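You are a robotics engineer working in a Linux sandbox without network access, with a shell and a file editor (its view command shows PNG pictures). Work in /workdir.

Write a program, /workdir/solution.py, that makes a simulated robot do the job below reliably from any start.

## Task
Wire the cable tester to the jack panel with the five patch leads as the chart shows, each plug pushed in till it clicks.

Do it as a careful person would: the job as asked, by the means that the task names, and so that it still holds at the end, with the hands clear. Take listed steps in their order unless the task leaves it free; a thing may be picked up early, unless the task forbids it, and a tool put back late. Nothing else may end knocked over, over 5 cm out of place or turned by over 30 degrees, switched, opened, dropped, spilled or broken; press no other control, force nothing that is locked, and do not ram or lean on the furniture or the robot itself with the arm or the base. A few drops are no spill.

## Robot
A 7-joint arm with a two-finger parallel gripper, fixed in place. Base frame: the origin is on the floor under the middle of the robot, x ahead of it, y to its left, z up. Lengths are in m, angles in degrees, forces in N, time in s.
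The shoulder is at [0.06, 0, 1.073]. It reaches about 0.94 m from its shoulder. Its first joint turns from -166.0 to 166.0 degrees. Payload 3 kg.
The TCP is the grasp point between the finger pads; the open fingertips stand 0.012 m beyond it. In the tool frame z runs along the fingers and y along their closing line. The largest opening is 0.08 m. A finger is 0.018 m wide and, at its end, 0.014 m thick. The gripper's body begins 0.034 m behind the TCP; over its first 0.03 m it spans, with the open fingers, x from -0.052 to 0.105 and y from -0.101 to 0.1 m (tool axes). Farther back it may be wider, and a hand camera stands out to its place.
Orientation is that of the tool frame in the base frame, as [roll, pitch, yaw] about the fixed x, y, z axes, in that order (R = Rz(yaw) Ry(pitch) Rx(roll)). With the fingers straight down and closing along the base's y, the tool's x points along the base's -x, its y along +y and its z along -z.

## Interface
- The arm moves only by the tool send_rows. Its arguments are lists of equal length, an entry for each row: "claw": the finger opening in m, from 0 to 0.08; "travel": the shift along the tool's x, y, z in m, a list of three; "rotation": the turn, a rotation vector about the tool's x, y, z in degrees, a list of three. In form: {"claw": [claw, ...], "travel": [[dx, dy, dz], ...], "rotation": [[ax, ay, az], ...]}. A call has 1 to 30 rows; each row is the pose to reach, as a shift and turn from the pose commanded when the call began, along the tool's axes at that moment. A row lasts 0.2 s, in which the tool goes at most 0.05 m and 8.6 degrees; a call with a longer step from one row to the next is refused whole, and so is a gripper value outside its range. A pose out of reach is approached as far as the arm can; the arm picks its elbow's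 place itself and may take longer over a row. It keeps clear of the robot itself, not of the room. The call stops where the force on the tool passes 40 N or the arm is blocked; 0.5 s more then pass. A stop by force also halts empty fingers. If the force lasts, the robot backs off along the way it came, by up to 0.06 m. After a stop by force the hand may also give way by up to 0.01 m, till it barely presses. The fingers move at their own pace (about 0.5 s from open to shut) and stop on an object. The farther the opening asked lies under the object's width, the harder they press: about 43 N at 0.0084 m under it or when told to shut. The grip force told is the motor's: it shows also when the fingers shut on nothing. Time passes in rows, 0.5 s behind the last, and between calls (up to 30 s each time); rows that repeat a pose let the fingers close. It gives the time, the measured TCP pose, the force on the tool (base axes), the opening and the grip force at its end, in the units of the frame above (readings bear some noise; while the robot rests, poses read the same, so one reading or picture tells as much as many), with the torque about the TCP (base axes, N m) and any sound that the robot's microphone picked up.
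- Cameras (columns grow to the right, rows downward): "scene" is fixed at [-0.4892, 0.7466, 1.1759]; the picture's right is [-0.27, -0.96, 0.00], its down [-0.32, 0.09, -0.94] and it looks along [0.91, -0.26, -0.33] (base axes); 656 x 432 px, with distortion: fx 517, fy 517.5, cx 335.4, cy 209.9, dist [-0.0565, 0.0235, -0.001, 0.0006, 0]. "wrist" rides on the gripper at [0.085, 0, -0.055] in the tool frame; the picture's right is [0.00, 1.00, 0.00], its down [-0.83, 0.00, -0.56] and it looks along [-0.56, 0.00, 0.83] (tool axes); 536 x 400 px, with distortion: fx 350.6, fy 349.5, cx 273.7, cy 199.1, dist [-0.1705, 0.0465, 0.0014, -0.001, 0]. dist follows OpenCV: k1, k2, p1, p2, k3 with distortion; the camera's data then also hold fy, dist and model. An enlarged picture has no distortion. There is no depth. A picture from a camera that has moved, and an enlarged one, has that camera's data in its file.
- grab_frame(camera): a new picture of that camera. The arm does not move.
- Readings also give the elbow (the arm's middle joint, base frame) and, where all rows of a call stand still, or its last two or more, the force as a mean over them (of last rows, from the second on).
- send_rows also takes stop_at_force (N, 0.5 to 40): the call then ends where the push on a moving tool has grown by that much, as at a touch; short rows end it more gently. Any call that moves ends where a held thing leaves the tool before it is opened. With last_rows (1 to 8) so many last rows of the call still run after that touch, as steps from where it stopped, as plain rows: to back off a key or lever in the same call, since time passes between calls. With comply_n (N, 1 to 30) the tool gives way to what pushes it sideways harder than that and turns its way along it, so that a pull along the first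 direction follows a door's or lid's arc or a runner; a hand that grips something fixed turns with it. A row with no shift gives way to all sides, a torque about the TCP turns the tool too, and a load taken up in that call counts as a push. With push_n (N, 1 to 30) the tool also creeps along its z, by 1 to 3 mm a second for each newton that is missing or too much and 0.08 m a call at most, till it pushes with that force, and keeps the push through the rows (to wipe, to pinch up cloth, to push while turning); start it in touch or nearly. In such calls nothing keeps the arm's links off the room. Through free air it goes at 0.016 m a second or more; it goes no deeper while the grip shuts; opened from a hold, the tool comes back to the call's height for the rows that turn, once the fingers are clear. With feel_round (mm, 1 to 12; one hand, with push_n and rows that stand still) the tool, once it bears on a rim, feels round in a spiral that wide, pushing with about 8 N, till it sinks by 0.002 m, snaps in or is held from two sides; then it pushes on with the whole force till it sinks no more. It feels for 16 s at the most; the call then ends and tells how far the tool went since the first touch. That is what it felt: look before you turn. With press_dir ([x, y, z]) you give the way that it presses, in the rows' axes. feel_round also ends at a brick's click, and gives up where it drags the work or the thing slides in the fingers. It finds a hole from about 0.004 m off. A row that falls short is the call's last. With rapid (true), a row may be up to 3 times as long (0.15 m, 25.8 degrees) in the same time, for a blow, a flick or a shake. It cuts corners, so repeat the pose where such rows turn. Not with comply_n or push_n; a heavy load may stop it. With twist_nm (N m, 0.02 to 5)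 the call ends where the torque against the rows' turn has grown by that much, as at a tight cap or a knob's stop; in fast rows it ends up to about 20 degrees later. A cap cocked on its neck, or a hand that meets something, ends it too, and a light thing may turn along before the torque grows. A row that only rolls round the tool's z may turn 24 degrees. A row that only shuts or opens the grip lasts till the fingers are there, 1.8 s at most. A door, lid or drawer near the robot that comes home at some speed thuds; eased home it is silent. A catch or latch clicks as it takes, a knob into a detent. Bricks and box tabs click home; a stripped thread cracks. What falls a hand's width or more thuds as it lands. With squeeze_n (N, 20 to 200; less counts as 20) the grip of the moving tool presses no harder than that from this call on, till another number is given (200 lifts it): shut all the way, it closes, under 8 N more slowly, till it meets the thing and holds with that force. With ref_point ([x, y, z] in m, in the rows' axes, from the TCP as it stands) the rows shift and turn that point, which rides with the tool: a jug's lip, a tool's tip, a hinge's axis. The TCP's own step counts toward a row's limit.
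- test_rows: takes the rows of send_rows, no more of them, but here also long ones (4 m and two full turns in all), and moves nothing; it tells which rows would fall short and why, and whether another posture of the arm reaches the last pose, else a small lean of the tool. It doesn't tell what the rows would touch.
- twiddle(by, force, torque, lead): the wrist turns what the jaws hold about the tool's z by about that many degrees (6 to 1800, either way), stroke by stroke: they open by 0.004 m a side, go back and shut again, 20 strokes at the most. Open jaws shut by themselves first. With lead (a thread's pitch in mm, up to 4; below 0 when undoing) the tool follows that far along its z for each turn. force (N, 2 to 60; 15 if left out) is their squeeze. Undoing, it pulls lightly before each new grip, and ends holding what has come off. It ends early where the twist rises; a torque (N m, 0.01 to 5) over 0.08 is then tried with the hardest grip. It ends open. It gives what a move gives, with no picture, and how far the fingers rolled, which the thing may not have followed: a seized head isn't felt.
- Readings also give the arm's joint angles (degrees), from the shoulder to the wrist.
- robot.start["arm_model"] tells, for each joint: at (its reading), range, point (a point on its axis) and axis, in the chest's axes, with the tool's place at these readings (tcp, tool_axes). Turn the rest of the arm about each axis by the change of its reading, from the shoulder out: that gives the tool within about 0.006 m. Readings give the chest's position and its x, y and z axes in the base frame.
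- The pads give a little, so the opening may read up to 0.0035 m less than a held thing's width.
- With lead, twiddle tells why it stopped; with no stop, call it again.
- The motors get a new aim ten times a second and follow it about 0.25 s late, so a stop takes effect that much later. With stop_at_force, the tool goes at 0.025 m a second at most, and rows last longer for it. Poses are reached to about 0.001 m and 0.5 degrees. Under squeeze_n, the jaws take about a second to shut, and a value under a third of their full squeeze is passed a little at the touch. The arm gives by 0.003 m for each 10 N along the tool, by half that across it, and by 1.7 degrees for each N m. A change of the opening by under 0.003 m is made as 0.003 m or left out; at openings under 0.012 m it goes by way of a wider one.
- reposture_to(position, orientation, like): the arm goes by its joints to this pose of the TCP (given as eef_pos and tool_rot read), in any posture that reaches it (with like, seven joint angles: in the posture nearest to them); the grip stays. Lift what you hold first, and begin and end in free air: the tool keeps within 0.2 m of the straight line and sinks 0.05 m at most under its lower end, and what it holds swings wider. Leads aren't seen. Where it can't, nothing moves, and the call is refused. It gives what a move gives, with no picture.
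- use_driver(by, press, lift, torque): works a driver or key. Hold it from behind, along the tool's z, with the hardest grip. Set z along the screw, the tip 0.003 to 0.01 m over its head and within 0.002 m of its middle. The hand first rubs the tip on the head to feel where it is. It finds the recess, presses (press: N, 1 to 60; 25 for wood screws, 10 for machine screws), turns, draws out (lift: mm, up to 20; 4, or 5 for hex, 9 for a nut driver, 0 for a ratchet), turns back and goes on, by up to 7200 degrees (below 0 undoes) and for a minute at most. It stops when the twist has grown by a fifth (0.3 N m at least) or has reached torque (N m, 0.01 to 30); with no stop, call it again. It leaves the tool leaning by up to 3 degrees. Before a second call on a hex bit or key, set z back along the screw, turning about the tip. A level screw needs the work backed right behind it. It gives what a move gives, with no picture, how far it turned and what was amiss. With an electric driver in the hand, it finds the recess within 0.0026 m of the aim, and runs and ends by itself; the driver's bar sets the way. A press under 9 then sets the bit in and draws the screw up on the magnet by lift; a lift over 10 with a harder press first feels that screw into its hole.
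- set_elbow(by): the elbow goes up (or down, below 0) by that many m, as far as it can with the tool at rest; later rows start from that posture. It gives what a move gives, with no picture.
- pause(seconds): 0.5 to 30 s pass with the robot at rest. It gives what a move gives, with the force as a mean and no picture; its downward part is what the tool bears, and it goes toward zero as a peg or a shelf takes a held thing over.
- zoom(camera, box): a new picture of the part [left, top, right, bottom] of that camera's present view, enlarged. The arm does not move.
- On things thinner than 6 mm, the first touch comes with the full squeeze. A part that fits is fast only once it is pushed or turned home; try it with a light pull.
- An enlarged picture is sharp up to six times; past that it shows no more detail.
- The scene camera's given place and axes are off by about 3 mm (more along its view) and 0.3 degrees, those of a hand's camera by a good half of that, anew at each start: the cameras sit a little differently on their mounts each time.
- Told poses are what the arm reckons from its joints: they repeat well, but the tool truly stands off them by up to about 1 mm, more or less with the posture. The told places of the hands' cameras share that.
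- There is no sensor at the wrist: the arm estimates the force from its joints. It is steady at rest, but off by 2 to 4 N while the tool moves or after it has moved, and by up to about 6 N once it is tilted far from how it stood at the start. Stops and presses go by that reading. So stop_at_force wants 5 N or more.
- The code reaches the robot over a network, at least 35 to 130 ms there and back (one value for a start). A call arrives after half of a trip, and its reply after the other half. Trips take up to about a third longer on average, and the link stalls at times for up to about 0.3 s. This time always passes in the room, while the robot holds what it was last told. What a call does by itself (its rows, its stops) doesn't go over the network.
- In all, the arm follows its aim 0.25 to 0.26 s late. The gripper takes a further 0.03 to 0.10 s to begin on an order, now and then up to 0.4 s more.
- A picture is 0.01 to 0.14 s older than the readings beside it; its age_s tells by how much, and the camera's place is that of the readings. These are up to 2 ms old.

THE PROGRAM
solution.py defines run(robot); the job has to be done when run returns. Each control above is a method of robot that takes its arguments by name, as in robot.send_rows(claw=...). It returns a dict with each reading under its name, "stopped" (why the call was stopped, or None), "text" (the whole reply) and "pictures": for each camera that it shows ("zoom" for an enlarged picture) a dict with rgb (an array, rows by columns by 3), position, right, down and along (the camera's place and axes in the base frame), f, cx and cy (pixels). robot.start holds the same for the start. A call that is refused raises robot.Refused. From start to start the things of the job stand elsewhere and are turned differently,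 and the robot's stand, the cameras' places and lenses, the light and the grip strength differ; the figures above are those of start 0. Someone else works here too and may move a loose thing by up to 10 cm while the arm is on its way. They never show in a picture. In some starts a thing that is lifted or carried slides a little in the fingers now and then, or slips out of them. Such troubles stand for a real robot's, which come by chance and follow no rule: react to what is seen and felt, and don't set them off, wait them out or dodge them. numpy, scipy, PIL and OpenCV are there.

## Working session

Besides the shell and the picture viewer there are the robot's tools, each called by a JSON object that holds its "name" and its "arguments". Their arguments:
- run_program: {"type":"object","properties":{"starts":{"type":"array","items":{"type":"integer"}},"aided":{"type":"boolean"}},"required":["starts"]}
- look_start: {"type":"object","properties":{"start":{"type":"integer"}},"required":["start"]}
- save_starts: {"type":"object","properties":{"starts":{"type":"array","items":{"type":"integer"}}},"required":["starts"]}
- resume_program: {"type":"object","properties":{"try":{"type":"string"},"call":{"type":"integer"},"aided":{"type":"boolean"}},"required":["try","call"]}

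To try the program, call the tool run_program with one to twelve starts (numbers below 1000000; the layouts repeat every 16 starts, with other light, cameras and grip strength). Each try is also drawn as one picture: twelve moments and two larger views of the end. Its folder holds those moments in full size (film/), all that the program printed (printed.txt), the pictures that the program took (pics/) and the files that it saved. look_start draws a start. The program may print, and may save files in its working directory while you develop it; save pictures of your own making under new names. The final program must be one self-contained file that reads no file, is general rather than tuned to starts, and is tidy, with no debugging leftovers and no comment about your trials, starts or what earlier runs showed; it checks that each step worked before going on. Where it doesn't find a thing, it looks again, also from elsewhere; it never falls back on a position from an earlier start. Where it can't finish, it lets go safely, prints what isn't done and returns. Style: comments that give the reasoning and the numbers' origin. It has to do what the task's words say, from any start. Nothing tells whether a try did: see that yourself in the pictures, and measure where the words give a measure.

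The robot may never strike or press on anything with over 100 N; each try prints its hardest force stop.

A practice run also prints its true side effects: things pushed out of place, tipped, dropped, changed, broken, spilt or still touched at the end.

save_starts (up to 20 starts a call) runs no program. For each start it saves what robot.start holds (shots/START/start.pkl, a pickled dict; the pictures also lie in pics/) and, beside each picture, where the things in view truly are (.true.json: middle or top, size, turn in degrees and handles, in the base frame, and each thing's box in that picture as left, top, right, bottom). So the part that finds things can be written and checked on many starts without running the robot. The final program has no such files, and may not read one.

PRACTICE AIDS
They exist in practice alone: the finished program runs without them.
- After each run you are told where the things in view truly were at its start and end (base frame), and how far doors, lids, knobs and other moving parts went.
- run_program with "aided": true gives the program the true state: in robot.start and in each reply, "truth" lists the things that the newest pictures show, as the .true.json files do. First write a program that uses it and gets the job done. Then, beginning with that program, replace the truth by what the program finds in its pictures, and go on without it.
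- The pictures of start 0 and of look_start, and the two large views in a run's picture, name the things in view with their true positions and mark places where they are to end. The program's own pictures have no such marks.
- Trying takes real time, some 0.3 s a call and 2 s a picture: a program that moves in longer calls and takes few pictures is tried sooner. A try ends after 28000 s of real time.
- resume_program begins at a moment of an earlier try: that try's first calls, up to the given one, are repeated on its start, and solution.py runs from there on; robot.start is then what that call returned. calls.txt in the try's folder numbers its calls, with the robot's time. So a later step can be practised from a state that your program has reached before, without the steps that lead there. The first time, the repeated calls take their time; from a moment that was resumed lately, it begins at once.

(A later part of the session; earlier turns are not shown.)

```bash
cd /workdir && cat dev/p8_job.py
```

```text
# ----------------------------------------------------------------- the job

BETWEEN_PLUGS = 0.024  # an opening with which the fingers fit between plugs in their jacks
PUSH_FORCE = 30   # N, the most that the arm keeps up by itself
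# A plug may pivot between the pads and then wedges in its jack. Each push sets
# it some 4 degrees straighter, and the hand's pitch makes up for the rest. Below
# -11 degrees the hand would touch the tester's top.
PITCHES_NOSE_DOWN, PITCHES_NOSE_UP = (0, 4, 9, 4, -5), (-7, -7, -11, -4, 0)
PATIENCE = 4      # rounds for a lead's free end before the lead is laid anew
HAULS = 8         # enough to draw a lead along the whole bench
ROUNDS = 100      # ten plugs, and ample to spare for shifting and second tries


class NothingToTake(Trouble):
    """The pictures show no way to go on."""


class Job:
    def __init__(self, robot):
        self.robot, self.arm = robot, Arm(robot)
        self.bench = None
        self.calibrated = False
        self.held = None  # the pinch in which a plug is held
        # What has been tried, so as to try otherwise: for each lead its layings,
        # and the rounds spent on its free end since the last of them.
        self.laid = collections.defaultdict(list)
        self.spent = collections.Counter()
        self.hauled = collections.Counter()
        self.put_aside = collections.Counter()
        self.sideways = collections.Counter()  # how often a lead's first plug lay on its side
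        self.shifted = None  # the lead that has just been moved to where it can be taken

    # Finding the boxes and the chart.

    def look_from(self, pose):
        self.arm.claw = OPEN  # keeps the fingers at the picture's sides
        self.arm.travel(pose.pulled_in(0.33, 0.72))
        self.arm.unwind()
        self.calibrated = self.calibrated or self.arm.calibrate()
        return self.arm.look()

    def tester_views(self):
        """Pictures toward the tester: where the fixed camera shows it, else all round."""
        def glimpses():
            yield tester_glimpse(View(self.robot.start["pictures"]["scene"]))
            for bearing in (0, 45, 90, -45, -90):
                ground = SHOULDER * (1, 1, 0) + 0.55 * level(bearing) + BENCH_Z * UP
                yield tester_glimpse(self.look_from(camera_pose(ground, bearing, 0.5)))

        for place in glimpses():
            for aside in (0, -20, 20) if place is not None else ():
                yield self.look_from(camera_pose(place, bearing_of(place) + aside, 0.38))

    def find_tester(self):
        tester = Box("tester", 5, 0.101, 0.10, 0.062)
        for view in self.tester_views():
            place = tester_glimpse(view)
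            if place is not None and place_tester(tester, view, place) > 0.5:
                tester.search(view, grid(span(0.01, 0.002), span(0.012, 0.0015), [0.0]), span(5, 1), 1.0)
                if np.median(tester.fit(view)) > 0.4:
                    return tester
        raise Trouble("the tester was not found")

    def find_panel(self, tester):
        """The panel stands in line with the tester, on its right."""
        panel = Box("panel", 6, 0.113, 0.05, 0.049)
        for y, distance in ((-0.2, 0.36), (-0.3, 0.36), (-0.25, 0.42)):
            view = self.look_from(camera_pose(tester.point(y=y), tester.heading, distance))
            panel.origin, panel.heading = tester.point(y=-0.3), tester.heading
            panel.search(view, grid(span(0.03, 0.002), span(0.09, 0.0015), [0.0]), span(6, 2), 1.0)
            # One jack astray, five bezels would still fit; so the worst one decides.
            if panel.fit(view).min() > 0.3:
                return panel
        raise Trouble("the jack panel was not found")

    def find_chart(self, tester):
        """The chart stands behind the boxes."""
        for y, height in itertools.product((-0.12, -0.04, -0.2), (0.11, 0.14)):
            chart = read_chart(self.look_from(
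                camera_pose(tester.point(0.28, y, height), tester.heading, 0.42, 22)))
            if chart:
                return chart
        raise Trouble("the chart could not be read")

    def measure(self, box):
        """Fit the jacks from close by, as a plug has only a millimetre or two of play."""
        for aside in (0.0, 0.02, -0.02):
            pose = Pose(box.point(-0.085, aside, 0.085), box.heading, 15).unwound()
            self.arm.travel(pose.at_height(0.97))
            self.arm.move(pose)
            met = box.fit(self.arm.look())
            self.arm.move(pose.at_height(0.97))
            if np.median(met) > 0.7:
                return
        raise Trouble(f"the jacks of the {box.name} could not be made out")

    def get_bearings(self):
        tester = self.find_tester()
        panel = self.find_panel(tester)
        chart = self.find_chart(tester)
        for box in (tester, panel):
            self.measure(box)
        self.bench = Bench(tester, panel, chart)

    # Looking for the leads.

    def sight_from(self, pose):
        view = self.look_from(pose)
        return self.bench.sight(view, self.arm.pose, self.arm.width)

    def overview(self, *places):
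        """Sights of these places (x, y in the tester's axes), the nearest end first."""
        targets = sorted((self.bench.tester.point(x, y, -JACK_HEIGHT) for x, y in places), key=bearing_of)
        if bearing_of(self.arm.pose.position) > bearing_of(np.mean(targets, 0)):
            targets.reverse()
        return [self.sight_from(camera_pose(t, bearing_of(t), 0.42, -5)) for t in targets]

    def check_jacks(self, sights):
        """Strike off any plug that has been pulled out again; in doubt, a close look decides."""
        bench = self.bench
        for end in list(bench.seated):
            if not any(bench.shown_in(*end, sight, 0.15) for sight in sights):
                close = self.sight_from(camera_pose(bench.seat(*end), end[1].heading, 0.26, -8))
                if not bench.shown_in(*end, close, 0.4):
                    del bench.seated[end]

    def survey(self):
        """Look over the whole bench; from further places too while a plug is missing."""
        bench = self.bench
        sights = self.overview((-0.05, 0.3), (-0.05, -0.11), (-0.05, -0.5))
        self.check_jacks(sights)
        bench.take_in(sights)
        for places in (((-0.12, -0.3), (-0.12, 0.1)), ((0.1, 0.3), (0.1, -0.56))):
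            if len(bench.plugs) + len(bench.seated) < 2 * len(NAMES):
                bench.take_in(bench.sights + self.overview(*places))

    def look_down_at(self, point, heading):
        """A sight from just above a point, which also sharpens the plan; None if there is no room."""
        arm, bench = self.arm, self.bench
        outward = bearing_of(point)
        poses = [camera_pose(point, h, distance, tilt) for h, distance, tilt in
                 ((heading, 0.22, -8), (outward, 0.24, -5), (outward, 0.27, 12))]
        pose = next((p for p in poses if bench.hand_fits(p, OPEN, 0.015)), None)
        if pose is None:
            return None
        arm.travel(pose.at_height(max(pose.position[2], TRAVEL_Z)))
        arm.unwind()
        arm.move(pose)
        sight = bench.sight(arm.look(), arm.pose, arm.width)
        bench.plan = Plan(bench.tester, bench.sights + [sight])
        return sight

    def look_closely(self, plug, heading):
        """The plug as it lies now; None if it is not there."""
        sight = self.look_down_at(plug.middle, heading)
        if sight is None:
            return plug
        seen = sight.plug_near(plug.colour, plug.middle)
        if seen and np.linalg.norm(seen.middle - plug.middle) < 0.012:
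            seen.colour = plug.colour
            return seen
        # Lying against its partner, a plug has no clear outline; but it is still there.
        body = plug.middle + grid(span(0.009, 0.003), span(0.003, 0.003), [0.0]) @ plug.axes.T
        return plug if alike(sight.labels_at(body), plug.colour).mean() > 0.9 else None

    # Handling a plug.

    def holds(self, widths):
        return widths[0] < self.arm.width < widths[1]

    def take(self, pinch):
        """Come down from above, gently at the last, and close the fingers."""
        arm, pose, name = self.arm, pinch.pose, NAMES[pinch.plug.colour]
        over = [pose.shifted(height * UP) for height in (0.08, 0.06, 0.045, 0.032, 0.022)]
        self.bench.failed.append(pose)  # till it has worked
        arm.claw = pinch.claw
        arm.rise(TRAVEL_Z)
        arm.travel(Pose(pose.position, pose.heading, pose.tilt).at_height(TRAVEL_Z).pulled_in(0.0, 0.75))
        arm.unwind()
        if not (arm.can_reach(over[0], over[-1], pose) and arm.move(*over)):
            raise Trouble(f"the {name} plug is out of reach")
        arm.settle(over[-1], 0.001)
        arm.move(pose, step=0.0025, stop_at_force=7)
        if pose.roll and arm.pose.near(pose, 0.007, 2.0):
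            # The lower finger stands on the bench and rises as it closes; the hand follows down.
            arm.set_claw(HELD_AT_ALL[1])
            arm.move(pose, step=0.0025, stop_at_force=7)
        if not arm.pose.near(pose, 0.003, 2.0):
            raise Trouble(f"the fingers did not get down beside the {name} plug")
        arm.set_claw(0.0)
        least, most = HELD_CORD if pinch.on_cord else HELD_AT_ALL
        if not self.holds((least, most + pinch.gather)):
            raise Trouble(f"the fingers missed the {name} plug")
        self.bench.failed.pop()
        self.held = pinch

    def take_flat(self, pinch):
        """Take a plug by its sides; where it stands on an edge, with the hand rolled."""
        self.take(pinch)
        for roll in (ROLL, -ROLL):
            rolled = Pinch(pinch.plug, ROLLED_GRIP, pinch.skew, roll=roll)
            if not self.holds(HELD_FLAT) and self.bench.fits(rolled):
                self.let_go(rolled.claw)
                with contextlib.suppress(Trouble):  # the hand's low end may come down on a lead
                    self.take(rolled)
        if self.held is None:
            self.let_go(self.arm.width + 0.012)
            self.take(pinch)

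    def check_hold(self, least_width):
        if self.arm.width < least_width:
            name, self.held = NAMES[self.held.plug.colour], None
            raise Trouble(f"the {name} plug slipped out of the fingers")

    def carry(self, *way):
        """Falling short of a way point does no harm; losing the plug or meeting something does."""
        arm, width = self.arm, self.arm.width
        while way and not (arm.move(*way, step=0.025, turn=6.0) or arm.reply["stopped"]):
            missed = min(way, key=lambda pose: np.linalg.norm(pose.position - arm.pose.position))
            way = way[way.index(missed) + 1:]
        self.check_hold(width / 2)
        if arm.reply["stopped"]:
            raise Trouble(f"the arm was stopped: {arm.reply['stopped']}")

    def let_go(self, claw):
        """Open and draw back along the fingers, then rise."""
        arm = self.arm
        arm.set_claw(claw)
        self.held = None
        back = arm.pose.shifted(-0.03 * arm.axes[:, 2])
        arm.move(back, back.at_height(max(back.position[2], TRAVEL_Z)))
        arm.rise(TRAVEL_Z)

    def set_down(self, pose):
        self.carry(pose.shifted(0.02 * UP))
        self.arm.move(pose.shifted(0.002 * UP), step=0.004, stop_at_force=6)
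        self.let_go(self.arm.width + 0.012)

    def take_for_wiring(self, plug):
        """True with the plug in the fingers, False if it has only been moved to a better place."""
        bench, planned = self.bench, self.bench.approach(plug)[0].pose
        seen = self.look_closely(plug, planned.heading)
        pinch, shift = bench.approach(seen) if seen else (None, None)
        if pinch is None:
            bench.failed.append(planned)
            raise Trouble(f"the {NAMES[plug.colour]} plug "
                          + ("cannot be gripped where it lies" if seen else "is not where it was"))
        if shift is None:
            self.take_flat(pinch)
            return True
        self.take(pinch)
        up, over, down = bench.shift_way(pinch, shift)
        self.carry(up, over)
        self.set_down(down)
        return False

    def haul(self, planned):
        """Draw a lead out by its cord; gently, as it may catch on the leads over it."""
        arm, colour = self.arm, planned.plug.colour
        self.hauled[colour] += 1
        self.look_down_at(planned.point, planned.pose.heading)
        pinch, shift = self.bench.hauling(colour)
        if pinch is None:
            self.bench.failed.append(planned.pose)
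            raise Trouble(f"the {NAMES[colour]} cord cannot be gripped where it lies")
        self.take(pinch)
        up, over, down = self.bench.shift_way(pinch, shift)
        if not arm.move(up, over, step=0.005, stop_at_force=10):
            self.bench.failed.append(pinch.pose)
        self.set_down(arm.pose.at_height(down.position[2]))

    def lay(self, laying):
        """Lift the lead till it hangs free, which untwists it, and lay it down."""
        arm, bench = self.arm, self.bench
        self.laid[self.held.plug.colour].append(laying)
        low = arm.pose.at_height(BENCH_Z + 0.07)
        upright = Pose(low.position, low.heading)
        self.carry(low, upright.at_height(BENCH_Z + 0.13),
                   upright.at_height(BENCH_Z + 0.21).pulled_in(0.34, 0.72),
                   upright.at_height(BENCH_Z + HANG_HEIGHT + 0.01).pulled_in(0.36, 0.58))
        hanging, *down = [bench.holding(*place) for place in laying.way()]
        self.carry(*round_the_base(arm.pose, hanging))
        arm.unwind()
        arm.call(self.robot.pause, seconds=2)  # the swinging dies down
        self.carry(*down)

    def line_up(self, box, pitch):
        """Bring the held plug before its jack, and give the hand's pose there."""
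        arm, ahead = self.arm, level(box.heading)
        # 10 mm of air allow for a plug that has slid forward in the fingers.
        middle = self.bench.jack(self.held.plug.colour, box) - (NOSE_END + 0.01) * ahead
        # Near the base, the wrist cannot always lean back as far as it is asked to.
        for tried in range(pitch, min(PITCHES_NOSE_UP) - 1, -5):
            ready = self.held.grip.pose(middle, box.heading, tried).unwound()
            self.carry(ready.shifted(-0.004 * ahead), ready)
            arm.settle(ready)
            if arm.pose.near(ready, 0.002, 1.5):
                return ready
            if not arm.pose.near(ready, 0.02, 10):
                break
        raise Trouble(f"the arm fell short of the {box.name}")

    def push_in(self, box, pitch, spiral):
        """One push. Gives whether the plug clicked, and how far the hand rose to find the jack."""
        arm, ahead = self.arm, level(box.heading)
        ready = self.line_up(box, pitch)
        clicked = arm.push(ahead, PUSH_FORCE, spiral)
        depth, _, rise = (arm.pose.position - ready.position) @ box.axes
        if not clicked and depth > 0.0295:
            # A plug is home after 23 mm. This one is held so near its nose that
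            # the fingers have met the box; the jack holds it while they go back.
            arm.set_claw(BETWEEN_PLUGS)
            arm.move(arm.pose.shifted(-0.007 * ahead))
            arm.set_claw(0.0)
            self.check_hold(HELD_AT_ALL[0])
            clicked = arm.push(ahead, PUSH_FORCE, 1)
        if not clicked:
            self.carry(arm.pose.shifted(((ready.position - arm.pose.position) @ ahead - 0.004) * ahead))
        return clicked, rise

    def plug_in(self, box, side):
        """Push the held plug into its jack of this box till it clicks."""
        colour = self.held.plug.colour
        if not self.holds(HELD_FLAT):
            raise Trouble(f"the {NAMES[colour]} plug has turned in the fingers")
        clicked, rise = self.push_in(box, 0, 4)
        pitches = PITCHES_NOSE_DOWN if rise > -0.0005 else PITCHES_NOSE_UP
        if not (clicked or any(self.push_in(box, pitch, 6)[0] for pitch in pitches)):
            raise Trouble(f"the {NAMES[colour]} plug did not click into the {box.name}")
        self.bench.seated[colour, box] = side
        self.let_go(BETWEEN_PLUGS)

    def grip_in_jack(self, colour, box):
        arm = self.arm
        pinch = Pinch(Plug(colour, self.bench.seat(colour, box), box.heading), WIRING_GRIP, 0)
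        back = pinch.pose.shifted(-0.03 * pinch.pose.axes[:, 2])
        arm.claw = BETWEEN_PLUGS
        arm.travel(back.at_height(TRAVEL_Z))
        arm.unwind()
        if not (arm.move(back) and arm.move(pinch.pose, step=0.0025, stop_at_force=7)):
            raise Trouble(f"the fingers did not get down beside the {NAMES[colour]} plug")
        arm.set_claw(0.0)
        if not self.holds(HELD_AT_ALL):
            raise Trouble(f"the fingers missed the {NAMES[colour]} plug")
        return pinch

    def unplug(self, colour, box):
        """Take a plug out of its jack again."""
        arm = self.arm
        pinch, tugged = self.grip_in_jack(colour, box), arm.tugged
        arm.move(pinch.pose.shifted(-0.03 * level(box.heading)), step=0.004)
        arm.tugged = tugged  # this pop was meant
        self.held = pinch
        del self.bench.seated[colour, box]

    def press_home(self):
        """A tug may have drawn a plug out by less than the pictures show, so each is pushed again."""
        arm = self.arm
        arm.tugged = False
        ends = list(self.bench.seated)
        for colour, box in ends:
            with contextlib.suppress(Trouble):  # one that cannot be gripped does not hold up the rest
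                gripped = self.grip_in_jack(colour, box).pose
                clicked = arm.push(level(box.heading), PUSH_FORCE, 1)
                # On a plug that was far out, the fingers reach the box before it is home.
                if not (clicked or arm.pose.near(gripped, 0.004, 10)) and ends.count((colour, box)) < 3:
                    ends.append((colour, box))
            self.let_go(BETWEEN_PLUGS)

    # The order of the work.

    def cheapest(self, choices):
        """Of (cost, colour, laying, ...) the best; a laying that has been tried counts as blocked."""
        def cost(choice):
            base, colour, laying = choice[:3]
            return base + sum(12 + (old.chord == laying.chord) for old in self.laid[colour]
                              if (old.box, old.side) == (laying.box, laying.side))

        return min(choices, key=cost, default=None)

    def park(self, sides):
        """Lay the held lead down beside the boxes. Let go before them, it would
        hang half over the bench's edge and might slide off."""
        bench, colour = self.bench, self.held.plug.colour
        choice = self.cheapest((cost, colour, laying) for side in sides
                               for cost, laying in bench.parkings(colour, side))
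        if choice:
            laying = choice[2]
            self.lay(laying)
            self.set_down(bench.holding(*laying.end, BODY[2], laying.heading))

    def lay_aside(self, plug, side):
        self.put_aside[plug.colour] += 1
        if self.take_for_wiring(plug):
            self.park([side])
        if self.held:
            self.let_go(self.held.claw)

    def begin_lead(self):
        bench = self.bench
        openings = [(cost - 12 * (plug.colour == self.shifted), plug.colour, laying, plug)
                    for cost, plug, laying in bench.openings()]
        # A lead that cannot be had is drawn out before further leads are wired over it.
        for colour in set(NAMES) - {opening[1] for opening in openings}:
            urgent = not openings or any(map(bench.before_boxes, bench.loose(colour)))
            if urgent and not bench.ends_in(colour) and self.hauled[colour] < HAULS:
                pinch, _ = bench.hauling(colour)
                if pinch:
                    return self.haul(pinch)
        choice = self.cheapest(openings)
        if choice is None:
            self.bench.failed.clear()  # with nothing else left, those are worth another try
            raise NothingToTake("no lead is in sight that could be taken")
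        _, colour, laying, plug = choice
        if bench.across_jacks(colour):
            # This lead has to go first, so one that it would pin down makes way for it.
            under = self.cheapest(opening for opening in openings
                                  if bench.in_the_way(opening[3], colour) and self.put_aside[opening[1]] < 3)
            if under:
                return self.lay_aside(under[3], under[2].side)
        again = colour == self.shifted
        self.spent[colour], self.shifted = 0, None
        if self.take_for_wiring(plug):
            self.first_end(colour, laying)
        elif not again:
            self.shifted = colour

    def first_end(self, colour, laying):
        if not self.holds(HELD_FLAT):
            # Its partner may lie better. If that is no help, the lead is laid down afresh.
            self.sideways[colour] += 1
            if self.sideways[colour] % 2 == 0:
                self.park((-1, 1))
            if self.held:
                self.bench.failed.append(self.held.pose)
                self.let_go(self.held.claw)
            raise Trouble(f"the {NAMES[colour]} plug lay on its side")
        try:
            self.lay(laying)
            self.plug_in(laying.box, laying.side)
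        except Trouble as trouble:
            if self.held and not isinstance(trouble, Caught):
                self.park([laying.side])
            raise

    def second_end(self, colour, box, side):
        arm, bench = self.arm, self.bench
        start, end = bench.tester.local(arm.pose.position)[1], bench.jack_y(colour, box)
        # High enough to pass over the plugs that are in already.
        self.carry(arm.pose.at_height(BENCH_Z + 0.12), bench.holding(-0.06, (start + end) / 2, 0.13, 0),
                   bench.holding(-0.05, end, 0.11, 0))
        self.plug_in(box, side)

    def finish_lead(self, colour):
        """Wire the free end; if it is not to be had, take the other out and lay the lead anew."""
        bench = self.bench
        first, = bench.ends_in(colour)
        side = bench.seated[colour, first]
        self.spent[colour] += 1
        free = next((plug for plug in bench.loose(colour) if bench.approach(plug)[0]), None)
        if free is None or self.spent[colour] > PATIENCE:
            # A lead with a twist in it may lie down better the other way.
            choice = self.cheapest((cost + 2 * (way != side), colour, laying) for way in (-1, 1)
                                   for cost, laying in bench.layings(colour, way))
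            if choice is None:
                raise NothingToTake(f"there is no room to lay the {NAMES[colour]} lead")
            self.spent[colour] = 0
            self.unplug(colour, first)
            self.first_end(colour, choice[2])
        elif self.take_for_wiring(free):
            if not self.holds(HELD_FLAT):
                self.spent[colour] = PATIENCE
                self.let_go(self.held.claw)
                raise Trouble(f"the {NAMES[colour]} plug lies on its side")
            self.second_end(colour, bench.panel if first is bench.tester else bench.tester, -side)

    def put_down(self):
        """Put what is held at the nearest free place before the boxes."""
        bench, pinch, here = self.bench, self.held, self.arm.pose
        colour = pinch.plug.colour
        heading, room = here.heading - pinch.grip.facing, bench.room(colour)
        spots = [Plug(colour, bench.on_mat(place), heading)
                 for place in grid([-0.08, -0.1, -0.12], np.arange(-0.6, 0.4, 0.02))]
        poses = {spot: Pose(pinch.grip.pose(spot.middle, heading).position, here.heading, pinch.pose.tilt)
                 for spot in spots}
        spot = min(spots, key=lambda s: (not bench.hand_fits(poses[s], pinch.claw),
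                                         not bench.free_place(s, room),
                                         np.linalg.norm(s.middle - here.position)))
        self.carry(here.at_height(max(here.position[2], BENCH_Z + 0.11)), poses[spot].shifted(0.1 * UP))
        self.set_down(poses[spot])

    def unhook(self):
        """A cord can catch on the ledge over a pad. It slips off when it pulls from the
        side, so the open hand goes gently both ways along the boxes, fingertips first."""
        arm, tester = self.arm, self.bench.tester

        def gently(pose):
            with contextlib.suppress(Caught):
                return arm.move(pose, step=0.025, stop_at_force=8)

        self.held = None
        arm.set_claw(arm.width + 0.012)
        for _ in range(3):
            low = Pose(tester.point(-0.1, tester.local(arm.pose.position)[1], 0.08), tester.heading).unwound()
            gently(arm.pose.at_height(low.position[2]))
            arm.claw = OPEN
            for side in (1, -1):
                rolled = Pose(low.position, low.heading, 0, 35 * side)
                gently(rolled)
                gently(rolled.shifted(0.25 * side * tester.axes[:, 1]).pulled_in(0.33, 0.72))
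            gently(low)
            # No cord that is in its jacks reaches this high.
            if gently(low.at_height(BENCH_Z + 0.36)):
                return

    def clear_hand(self, trouble):
        """After a trouble, get the hand empty and up in free air."""
        caught = isinstance(trouble, Caught)
        try:
            if self.held:
                self.put_down()
        except Trouble as further:
            caught |= isinstance(further, Caught)
        if not caught:
            with contextlib.suppress(Caught):
                return self.let_go(max(self.arm.claw, self.arm.width + 0.012))
        self.unhook()

    def missing(self):
        return [(colour, box) for colour in NAMES for box in self.bench.boxes
                if (colour, box) not in self.bench.seated]

    def wire_all(self):
        idle = 0
        for _ in range(ROUNDS):
            try:
                self.survey()
                begun = [colour for colour in NAMES if len(self.bench.ends_in(colour)) == 1]
                if begun:
                    self.finish_lead(begun[0])
                elif self.missing():
                    self.begin_lead()
                elif self.arm.tugged:
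                    self.press_home()
                else:
                    return
                idle = 0
            except (Trouble, self.robot.Refused) as trouble:
                idle = idle + 1 if isinstance(trouble, NothingToTake) else 0
                if idle == 3:
                    print(f"Giving up, as {trouble}.")
                    return
                print(f"Trying again, as {trouble}.")
                self.clear_hand(trouble)


def run(robot):
    job = Job(robot)
    try:
        job.get_bearings()
    except Trouble as trouble:
        print(f"Nothing is wired, as {trouble}.")
        return
    job.wire_all()
    for colour, box in job.missing():
        print(f"Not done: the {NAMES[colour]} lead is not in the {box.name}.")
    if not job.missing():
        print("All five leads are wired as the chart shows.")
```

```bash
cd /workdir && awk 'NR>=255 && NR<=332 {printf "%s:%s:%s  ", $1,$2,$4}' runs/083_start624/calls.txt | fold -w 200; echo; ls runs/083_start624/pics | grep png | tr '\n' ' ' | fold -w 200; echo; cat dev/show.py
```

```text
255:598.9:send_rows  256:600.5:send_rows  257:601.5:send_rows  258:603.0:send_rows  259:604.2:send_rows  260:605.8:send_rows  261:608.2:send_rows  262:608.2:grab_frame  263:610.8:send_rows  264:610.9:
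grab_frame  265:613.3:send_rows  266:615.2:reposture_to  267:615.3:grab_frame  268:627.6:send_rows  269:629.2:reposture_to  270:630.9:send_rows  271:631.0:grab_frame  272:632.2:send_rows  273:633.8:se
nd_rows  274:634.6:reposture_to  275:634.6:test_rows  276:636.6:send_rows  277:639.0:send_rows  278:640.4:send_rows  279:646.6:send_rows  280:648.2:send_rows  281:649.5:send_rows  282:654.3:send_rows 
 283:655.7:send_rows  284:657.3:send_rows  285:660.2:send_rows  286:662.5:reposture_to  287:662.6:grab_frame  288:665.1:send_rows  289:665.2:grab_frame  290:668.0:send_rows  291:669.8:reposture_to  29
2:670.0:grab_frame  293:680.0:send_rows  294:681.1:send_rows  295:681.2:grab_frame  296:682.9:send_rows  297:687.3:send_rows  298:688.7:send_rows  299:688.7:test_rows  300:690.7:send_rows  301:693.1:s
end_rows  302:694.5:send_rows  303:695.8:send_rows  304:697.0:send_rows  305:698.6:send_rows  306:699.8:send_rows  307:701.4:send_rows  308:704.7:send_rows  309:704.8:grab_frame  310:707.4:send_rows  
311:707.5:grab_frame  312:710.6:send_rows  313:712.2:reposture_to  314:712.3:grab_frame  315:724.1:send_rows  316:726.6:send_rows  317:728.6:reposture_to  318:729.5:send_rows  319:729.6:grab_frame  32
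0:731.3:send_rows  321:733.8:send_rows  322:733.9:test_rows  323:736.0:send_rows  324:739.1:send_rows  325:740.5:send_rows  326:746.3:send_rows  327:752.4:send_rows  328:753.4:send_rows  329:755.4:rep
osture_to  330:758.0:pause  331:764.2:send_rows  332:765.4:send_rows  
000_scene.png 000_wrist.png 002_wrist.png 003_wrist.png 006_wrist.png 008_wrist.png 012_wrist.png 017_wrist.png 020_wrist.png 023_wrist.png 026_wrist.png 030_wrist.png 056_wrist.png 059_wrist.png 062_
wrist.png 066_wrist.png 083_wrist.png 085_wrist.png 087_wrist.png 091_wrist.png 110_wrist.png 112_wrist.png 116_wrist.png 120_wrist.png 142_wrist.png 145_wrist.png 147_wrist.png 151_wrist.png 188_wris
t.png 190_wrist.png 193_wrist.png 199_wrist.png 217_wrist.png 220_wrist.png 222_wrist.png 225_wrist.png 244_wrist.png 246_wrist.png 249_wrist.png 254_wrist.png 281_wrist.png 283_wrist.png 286_wrist.pn
g 290_wrist.png 305_wrist.png 307_wrist.png 310_wrist.png 315_wrist.png 332_wrist.png 334_wrist.png 337_wrist.png 340_wrist.png 355_wrist.png 357_wrist.png 360_wrist.png 365_wrist.png 387_wrist.png 38
9_wrist.png 391_wrist.png 394_wrist.png 413_wrist.png 415_wrist.png 418_wrist.png 503_wrist.png 505_wrist.png 507_wrist.png 
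# show.py cols run:n[:c] ...   (c = centre crop x2)
import sys,pickle,glob,cv2,numpy as np
cols=int(sys.argv[1]);ims=[]
for a in sys.argv[2:]:
    run,n,*c=a.split(':');run=run.replace('/','_start')
    im=pickle.load(open(glob.glob(f'/workdir/runs/{run}/{int(n):03d}_L.pkl')[0],'rb'))['rgb'].copy()
    if c: im=cv2.resize(im[100:300,140:408],(536,400),interpolation=cv2.INTER_CUBIC)
    cv2.putText(im,a,(5,20),0,.7,(255,0,255),2);ims.append(im)
while len(ims)%cols: ims.append(ims[0]*0)
cv2.imwrite('/workdir/pics/t.png',np.vstack([np.hstack(ims[i:i+cols]) for i in range(0,len(ims),cols)])[...,::-1])
```

```bash
cd /workdir && python - <<'E'
import cv2,numpy as np
ns=[281,283,286,290,305,307,310,315,332,334,337,340,355,357,360,365,387,389,391,394,413,415,418,505]
ims=[]
for n in ns:
    im=cv2.resize(cv2.imread(f'runs/083_start624/pics/{n:03d}_wrist.png'),(335,250),interpolation=cv2.INTER_AREA)
    cv2.putText(im,str(n),(5,20),0,.7,(255,0,255),2);ims.append(im)
cv2.imwrite('pics/t.png',np.vstack([np.hstack(ims[i:i+4]) for i in range(0,24,4)]))
E
grep -n "Caught" -B6 -A3 dev/p2_arm.py | sed -n 1,70p
```

```text
14-
15-
16-class Trouble(Exception):
17-    """A step did not work out; the message says which."""
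18-
19-
20:class Caught(Trouble):
21-    """The force limit has stopped the arm; going on would only tug or push again."""
22-
23-
--
134-        rough = heading_of(position - SHOULDER) - reply["joint angles"][6]
135-        self.pose = Pose(position, rough + wrap(heading - rough), -dip, roll)
136-
137-    def check_force(self):
138-        if "passed its limit" in (self.reply["stopped"] or ""):
139-            self.tugged = True
140:            raise Caught("the hand has caught on something")
141-
142-    def rows(self, poses):
143-        travel = [(self.axes.T @ (p.position - self.pose.position)).tolist() for p in poses]
```

View /workdir/pics/t.png

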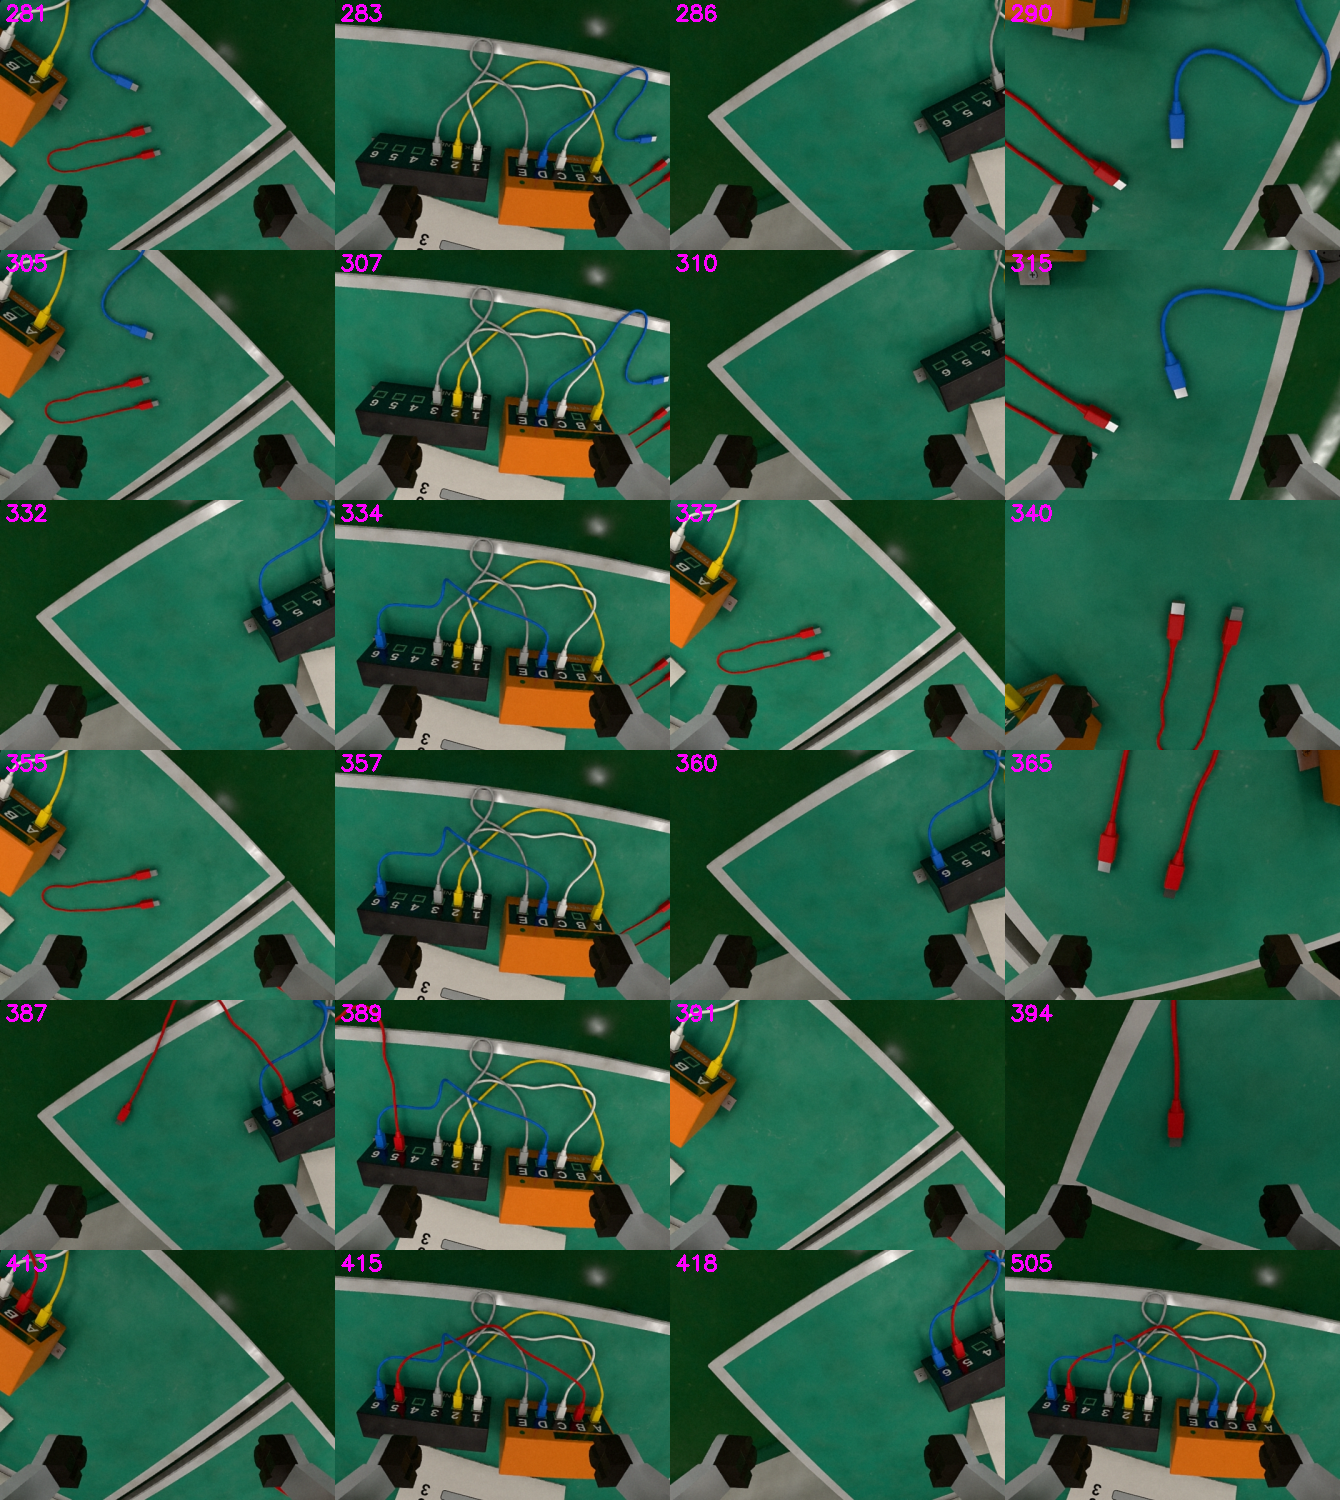

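```bash
cd /workdir && awk 'NR>=122 && NR<=180 {printf "%s:%s:%s  ", $1,$2,$4}' runs/083_start624/calls.txt | fold -w 200; echo; python - <<'E'
import cv2,numpy as np
ns=[142,145,147,151,188,190,193,199]
ims=[]
for n in ns:
    im=cv2.resize(cv2.imread(f'runs/083_start624/pics/{n:03d}_wrist.png'),(402,300),interpolation=cv2.INTER_AREA)
    cv2.putText(im,str(n),(5,20),0,.7,(255,0,255),2);ims.append(im)
cv2.imwrite('pics/t.png',np.vstack([np.hstack(ims[i:i+4]) for i in range(0,8,4)]))
E
```

```text
122:253.1:grab_frame  123:265.1:send_rows  124:266.1:send_rows  125:266.1:grab_frame  126:267.4:send_rows  127:269.1:send_rows  128:270.7:reposture_to  129:270.7:test_rows  130:273.9:send_rows  131:27
4.7:send_rows  132:277.2:send_rows  133:278.6:send_rows  134:282.7:send_rows  135:283.5:send_rows  136:285.1:send_rows  137:285.9:send_rows  138:286.6:send_rows  139:291.9:send_rows  140:293.1:send_ro
ws  141:293.9:send_rows  142:294.6:send_rows  143:295.4:send_rows  144:296.7:send_rows  145:298.6:reposture_to  146:299.8:send_rows  147:300.6:send_rows  148:304.7:send_rows  149:315.4:send_rows  150:
326.1:send_rows  151:336.7:send_rows  152:347.4:send_rows  153:357.4:send_rows  154:359.9:send_rows  155:364.4:reposture_to  156:364.5:grab_frame  157:367.0:send_rows  158:367.1:grab_frame  159:369.7:
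send_rows  160:371.5:reposture_to  161:371.6:grab_frame  162:386.4:send_rows  163:387.7:send_rows  164:389.8:reposture_to  165:390.8:send_rows  166:390.9:grab_frame  167:392.0:send_rows  168:393.9:sen
d_rows  169:394.7:reposture_to  170:394.7:test_rows  171:396.7:send_rows  172:399.1:send_rows  173:400.5:send_rows  174:406.0:send_rows  175:412.0:send_rows  176:414.6:pause  177:420.6:send_rows  178:
421.7:send_rows  179:426.1:send_rows  180:427.5:send_rows  
```

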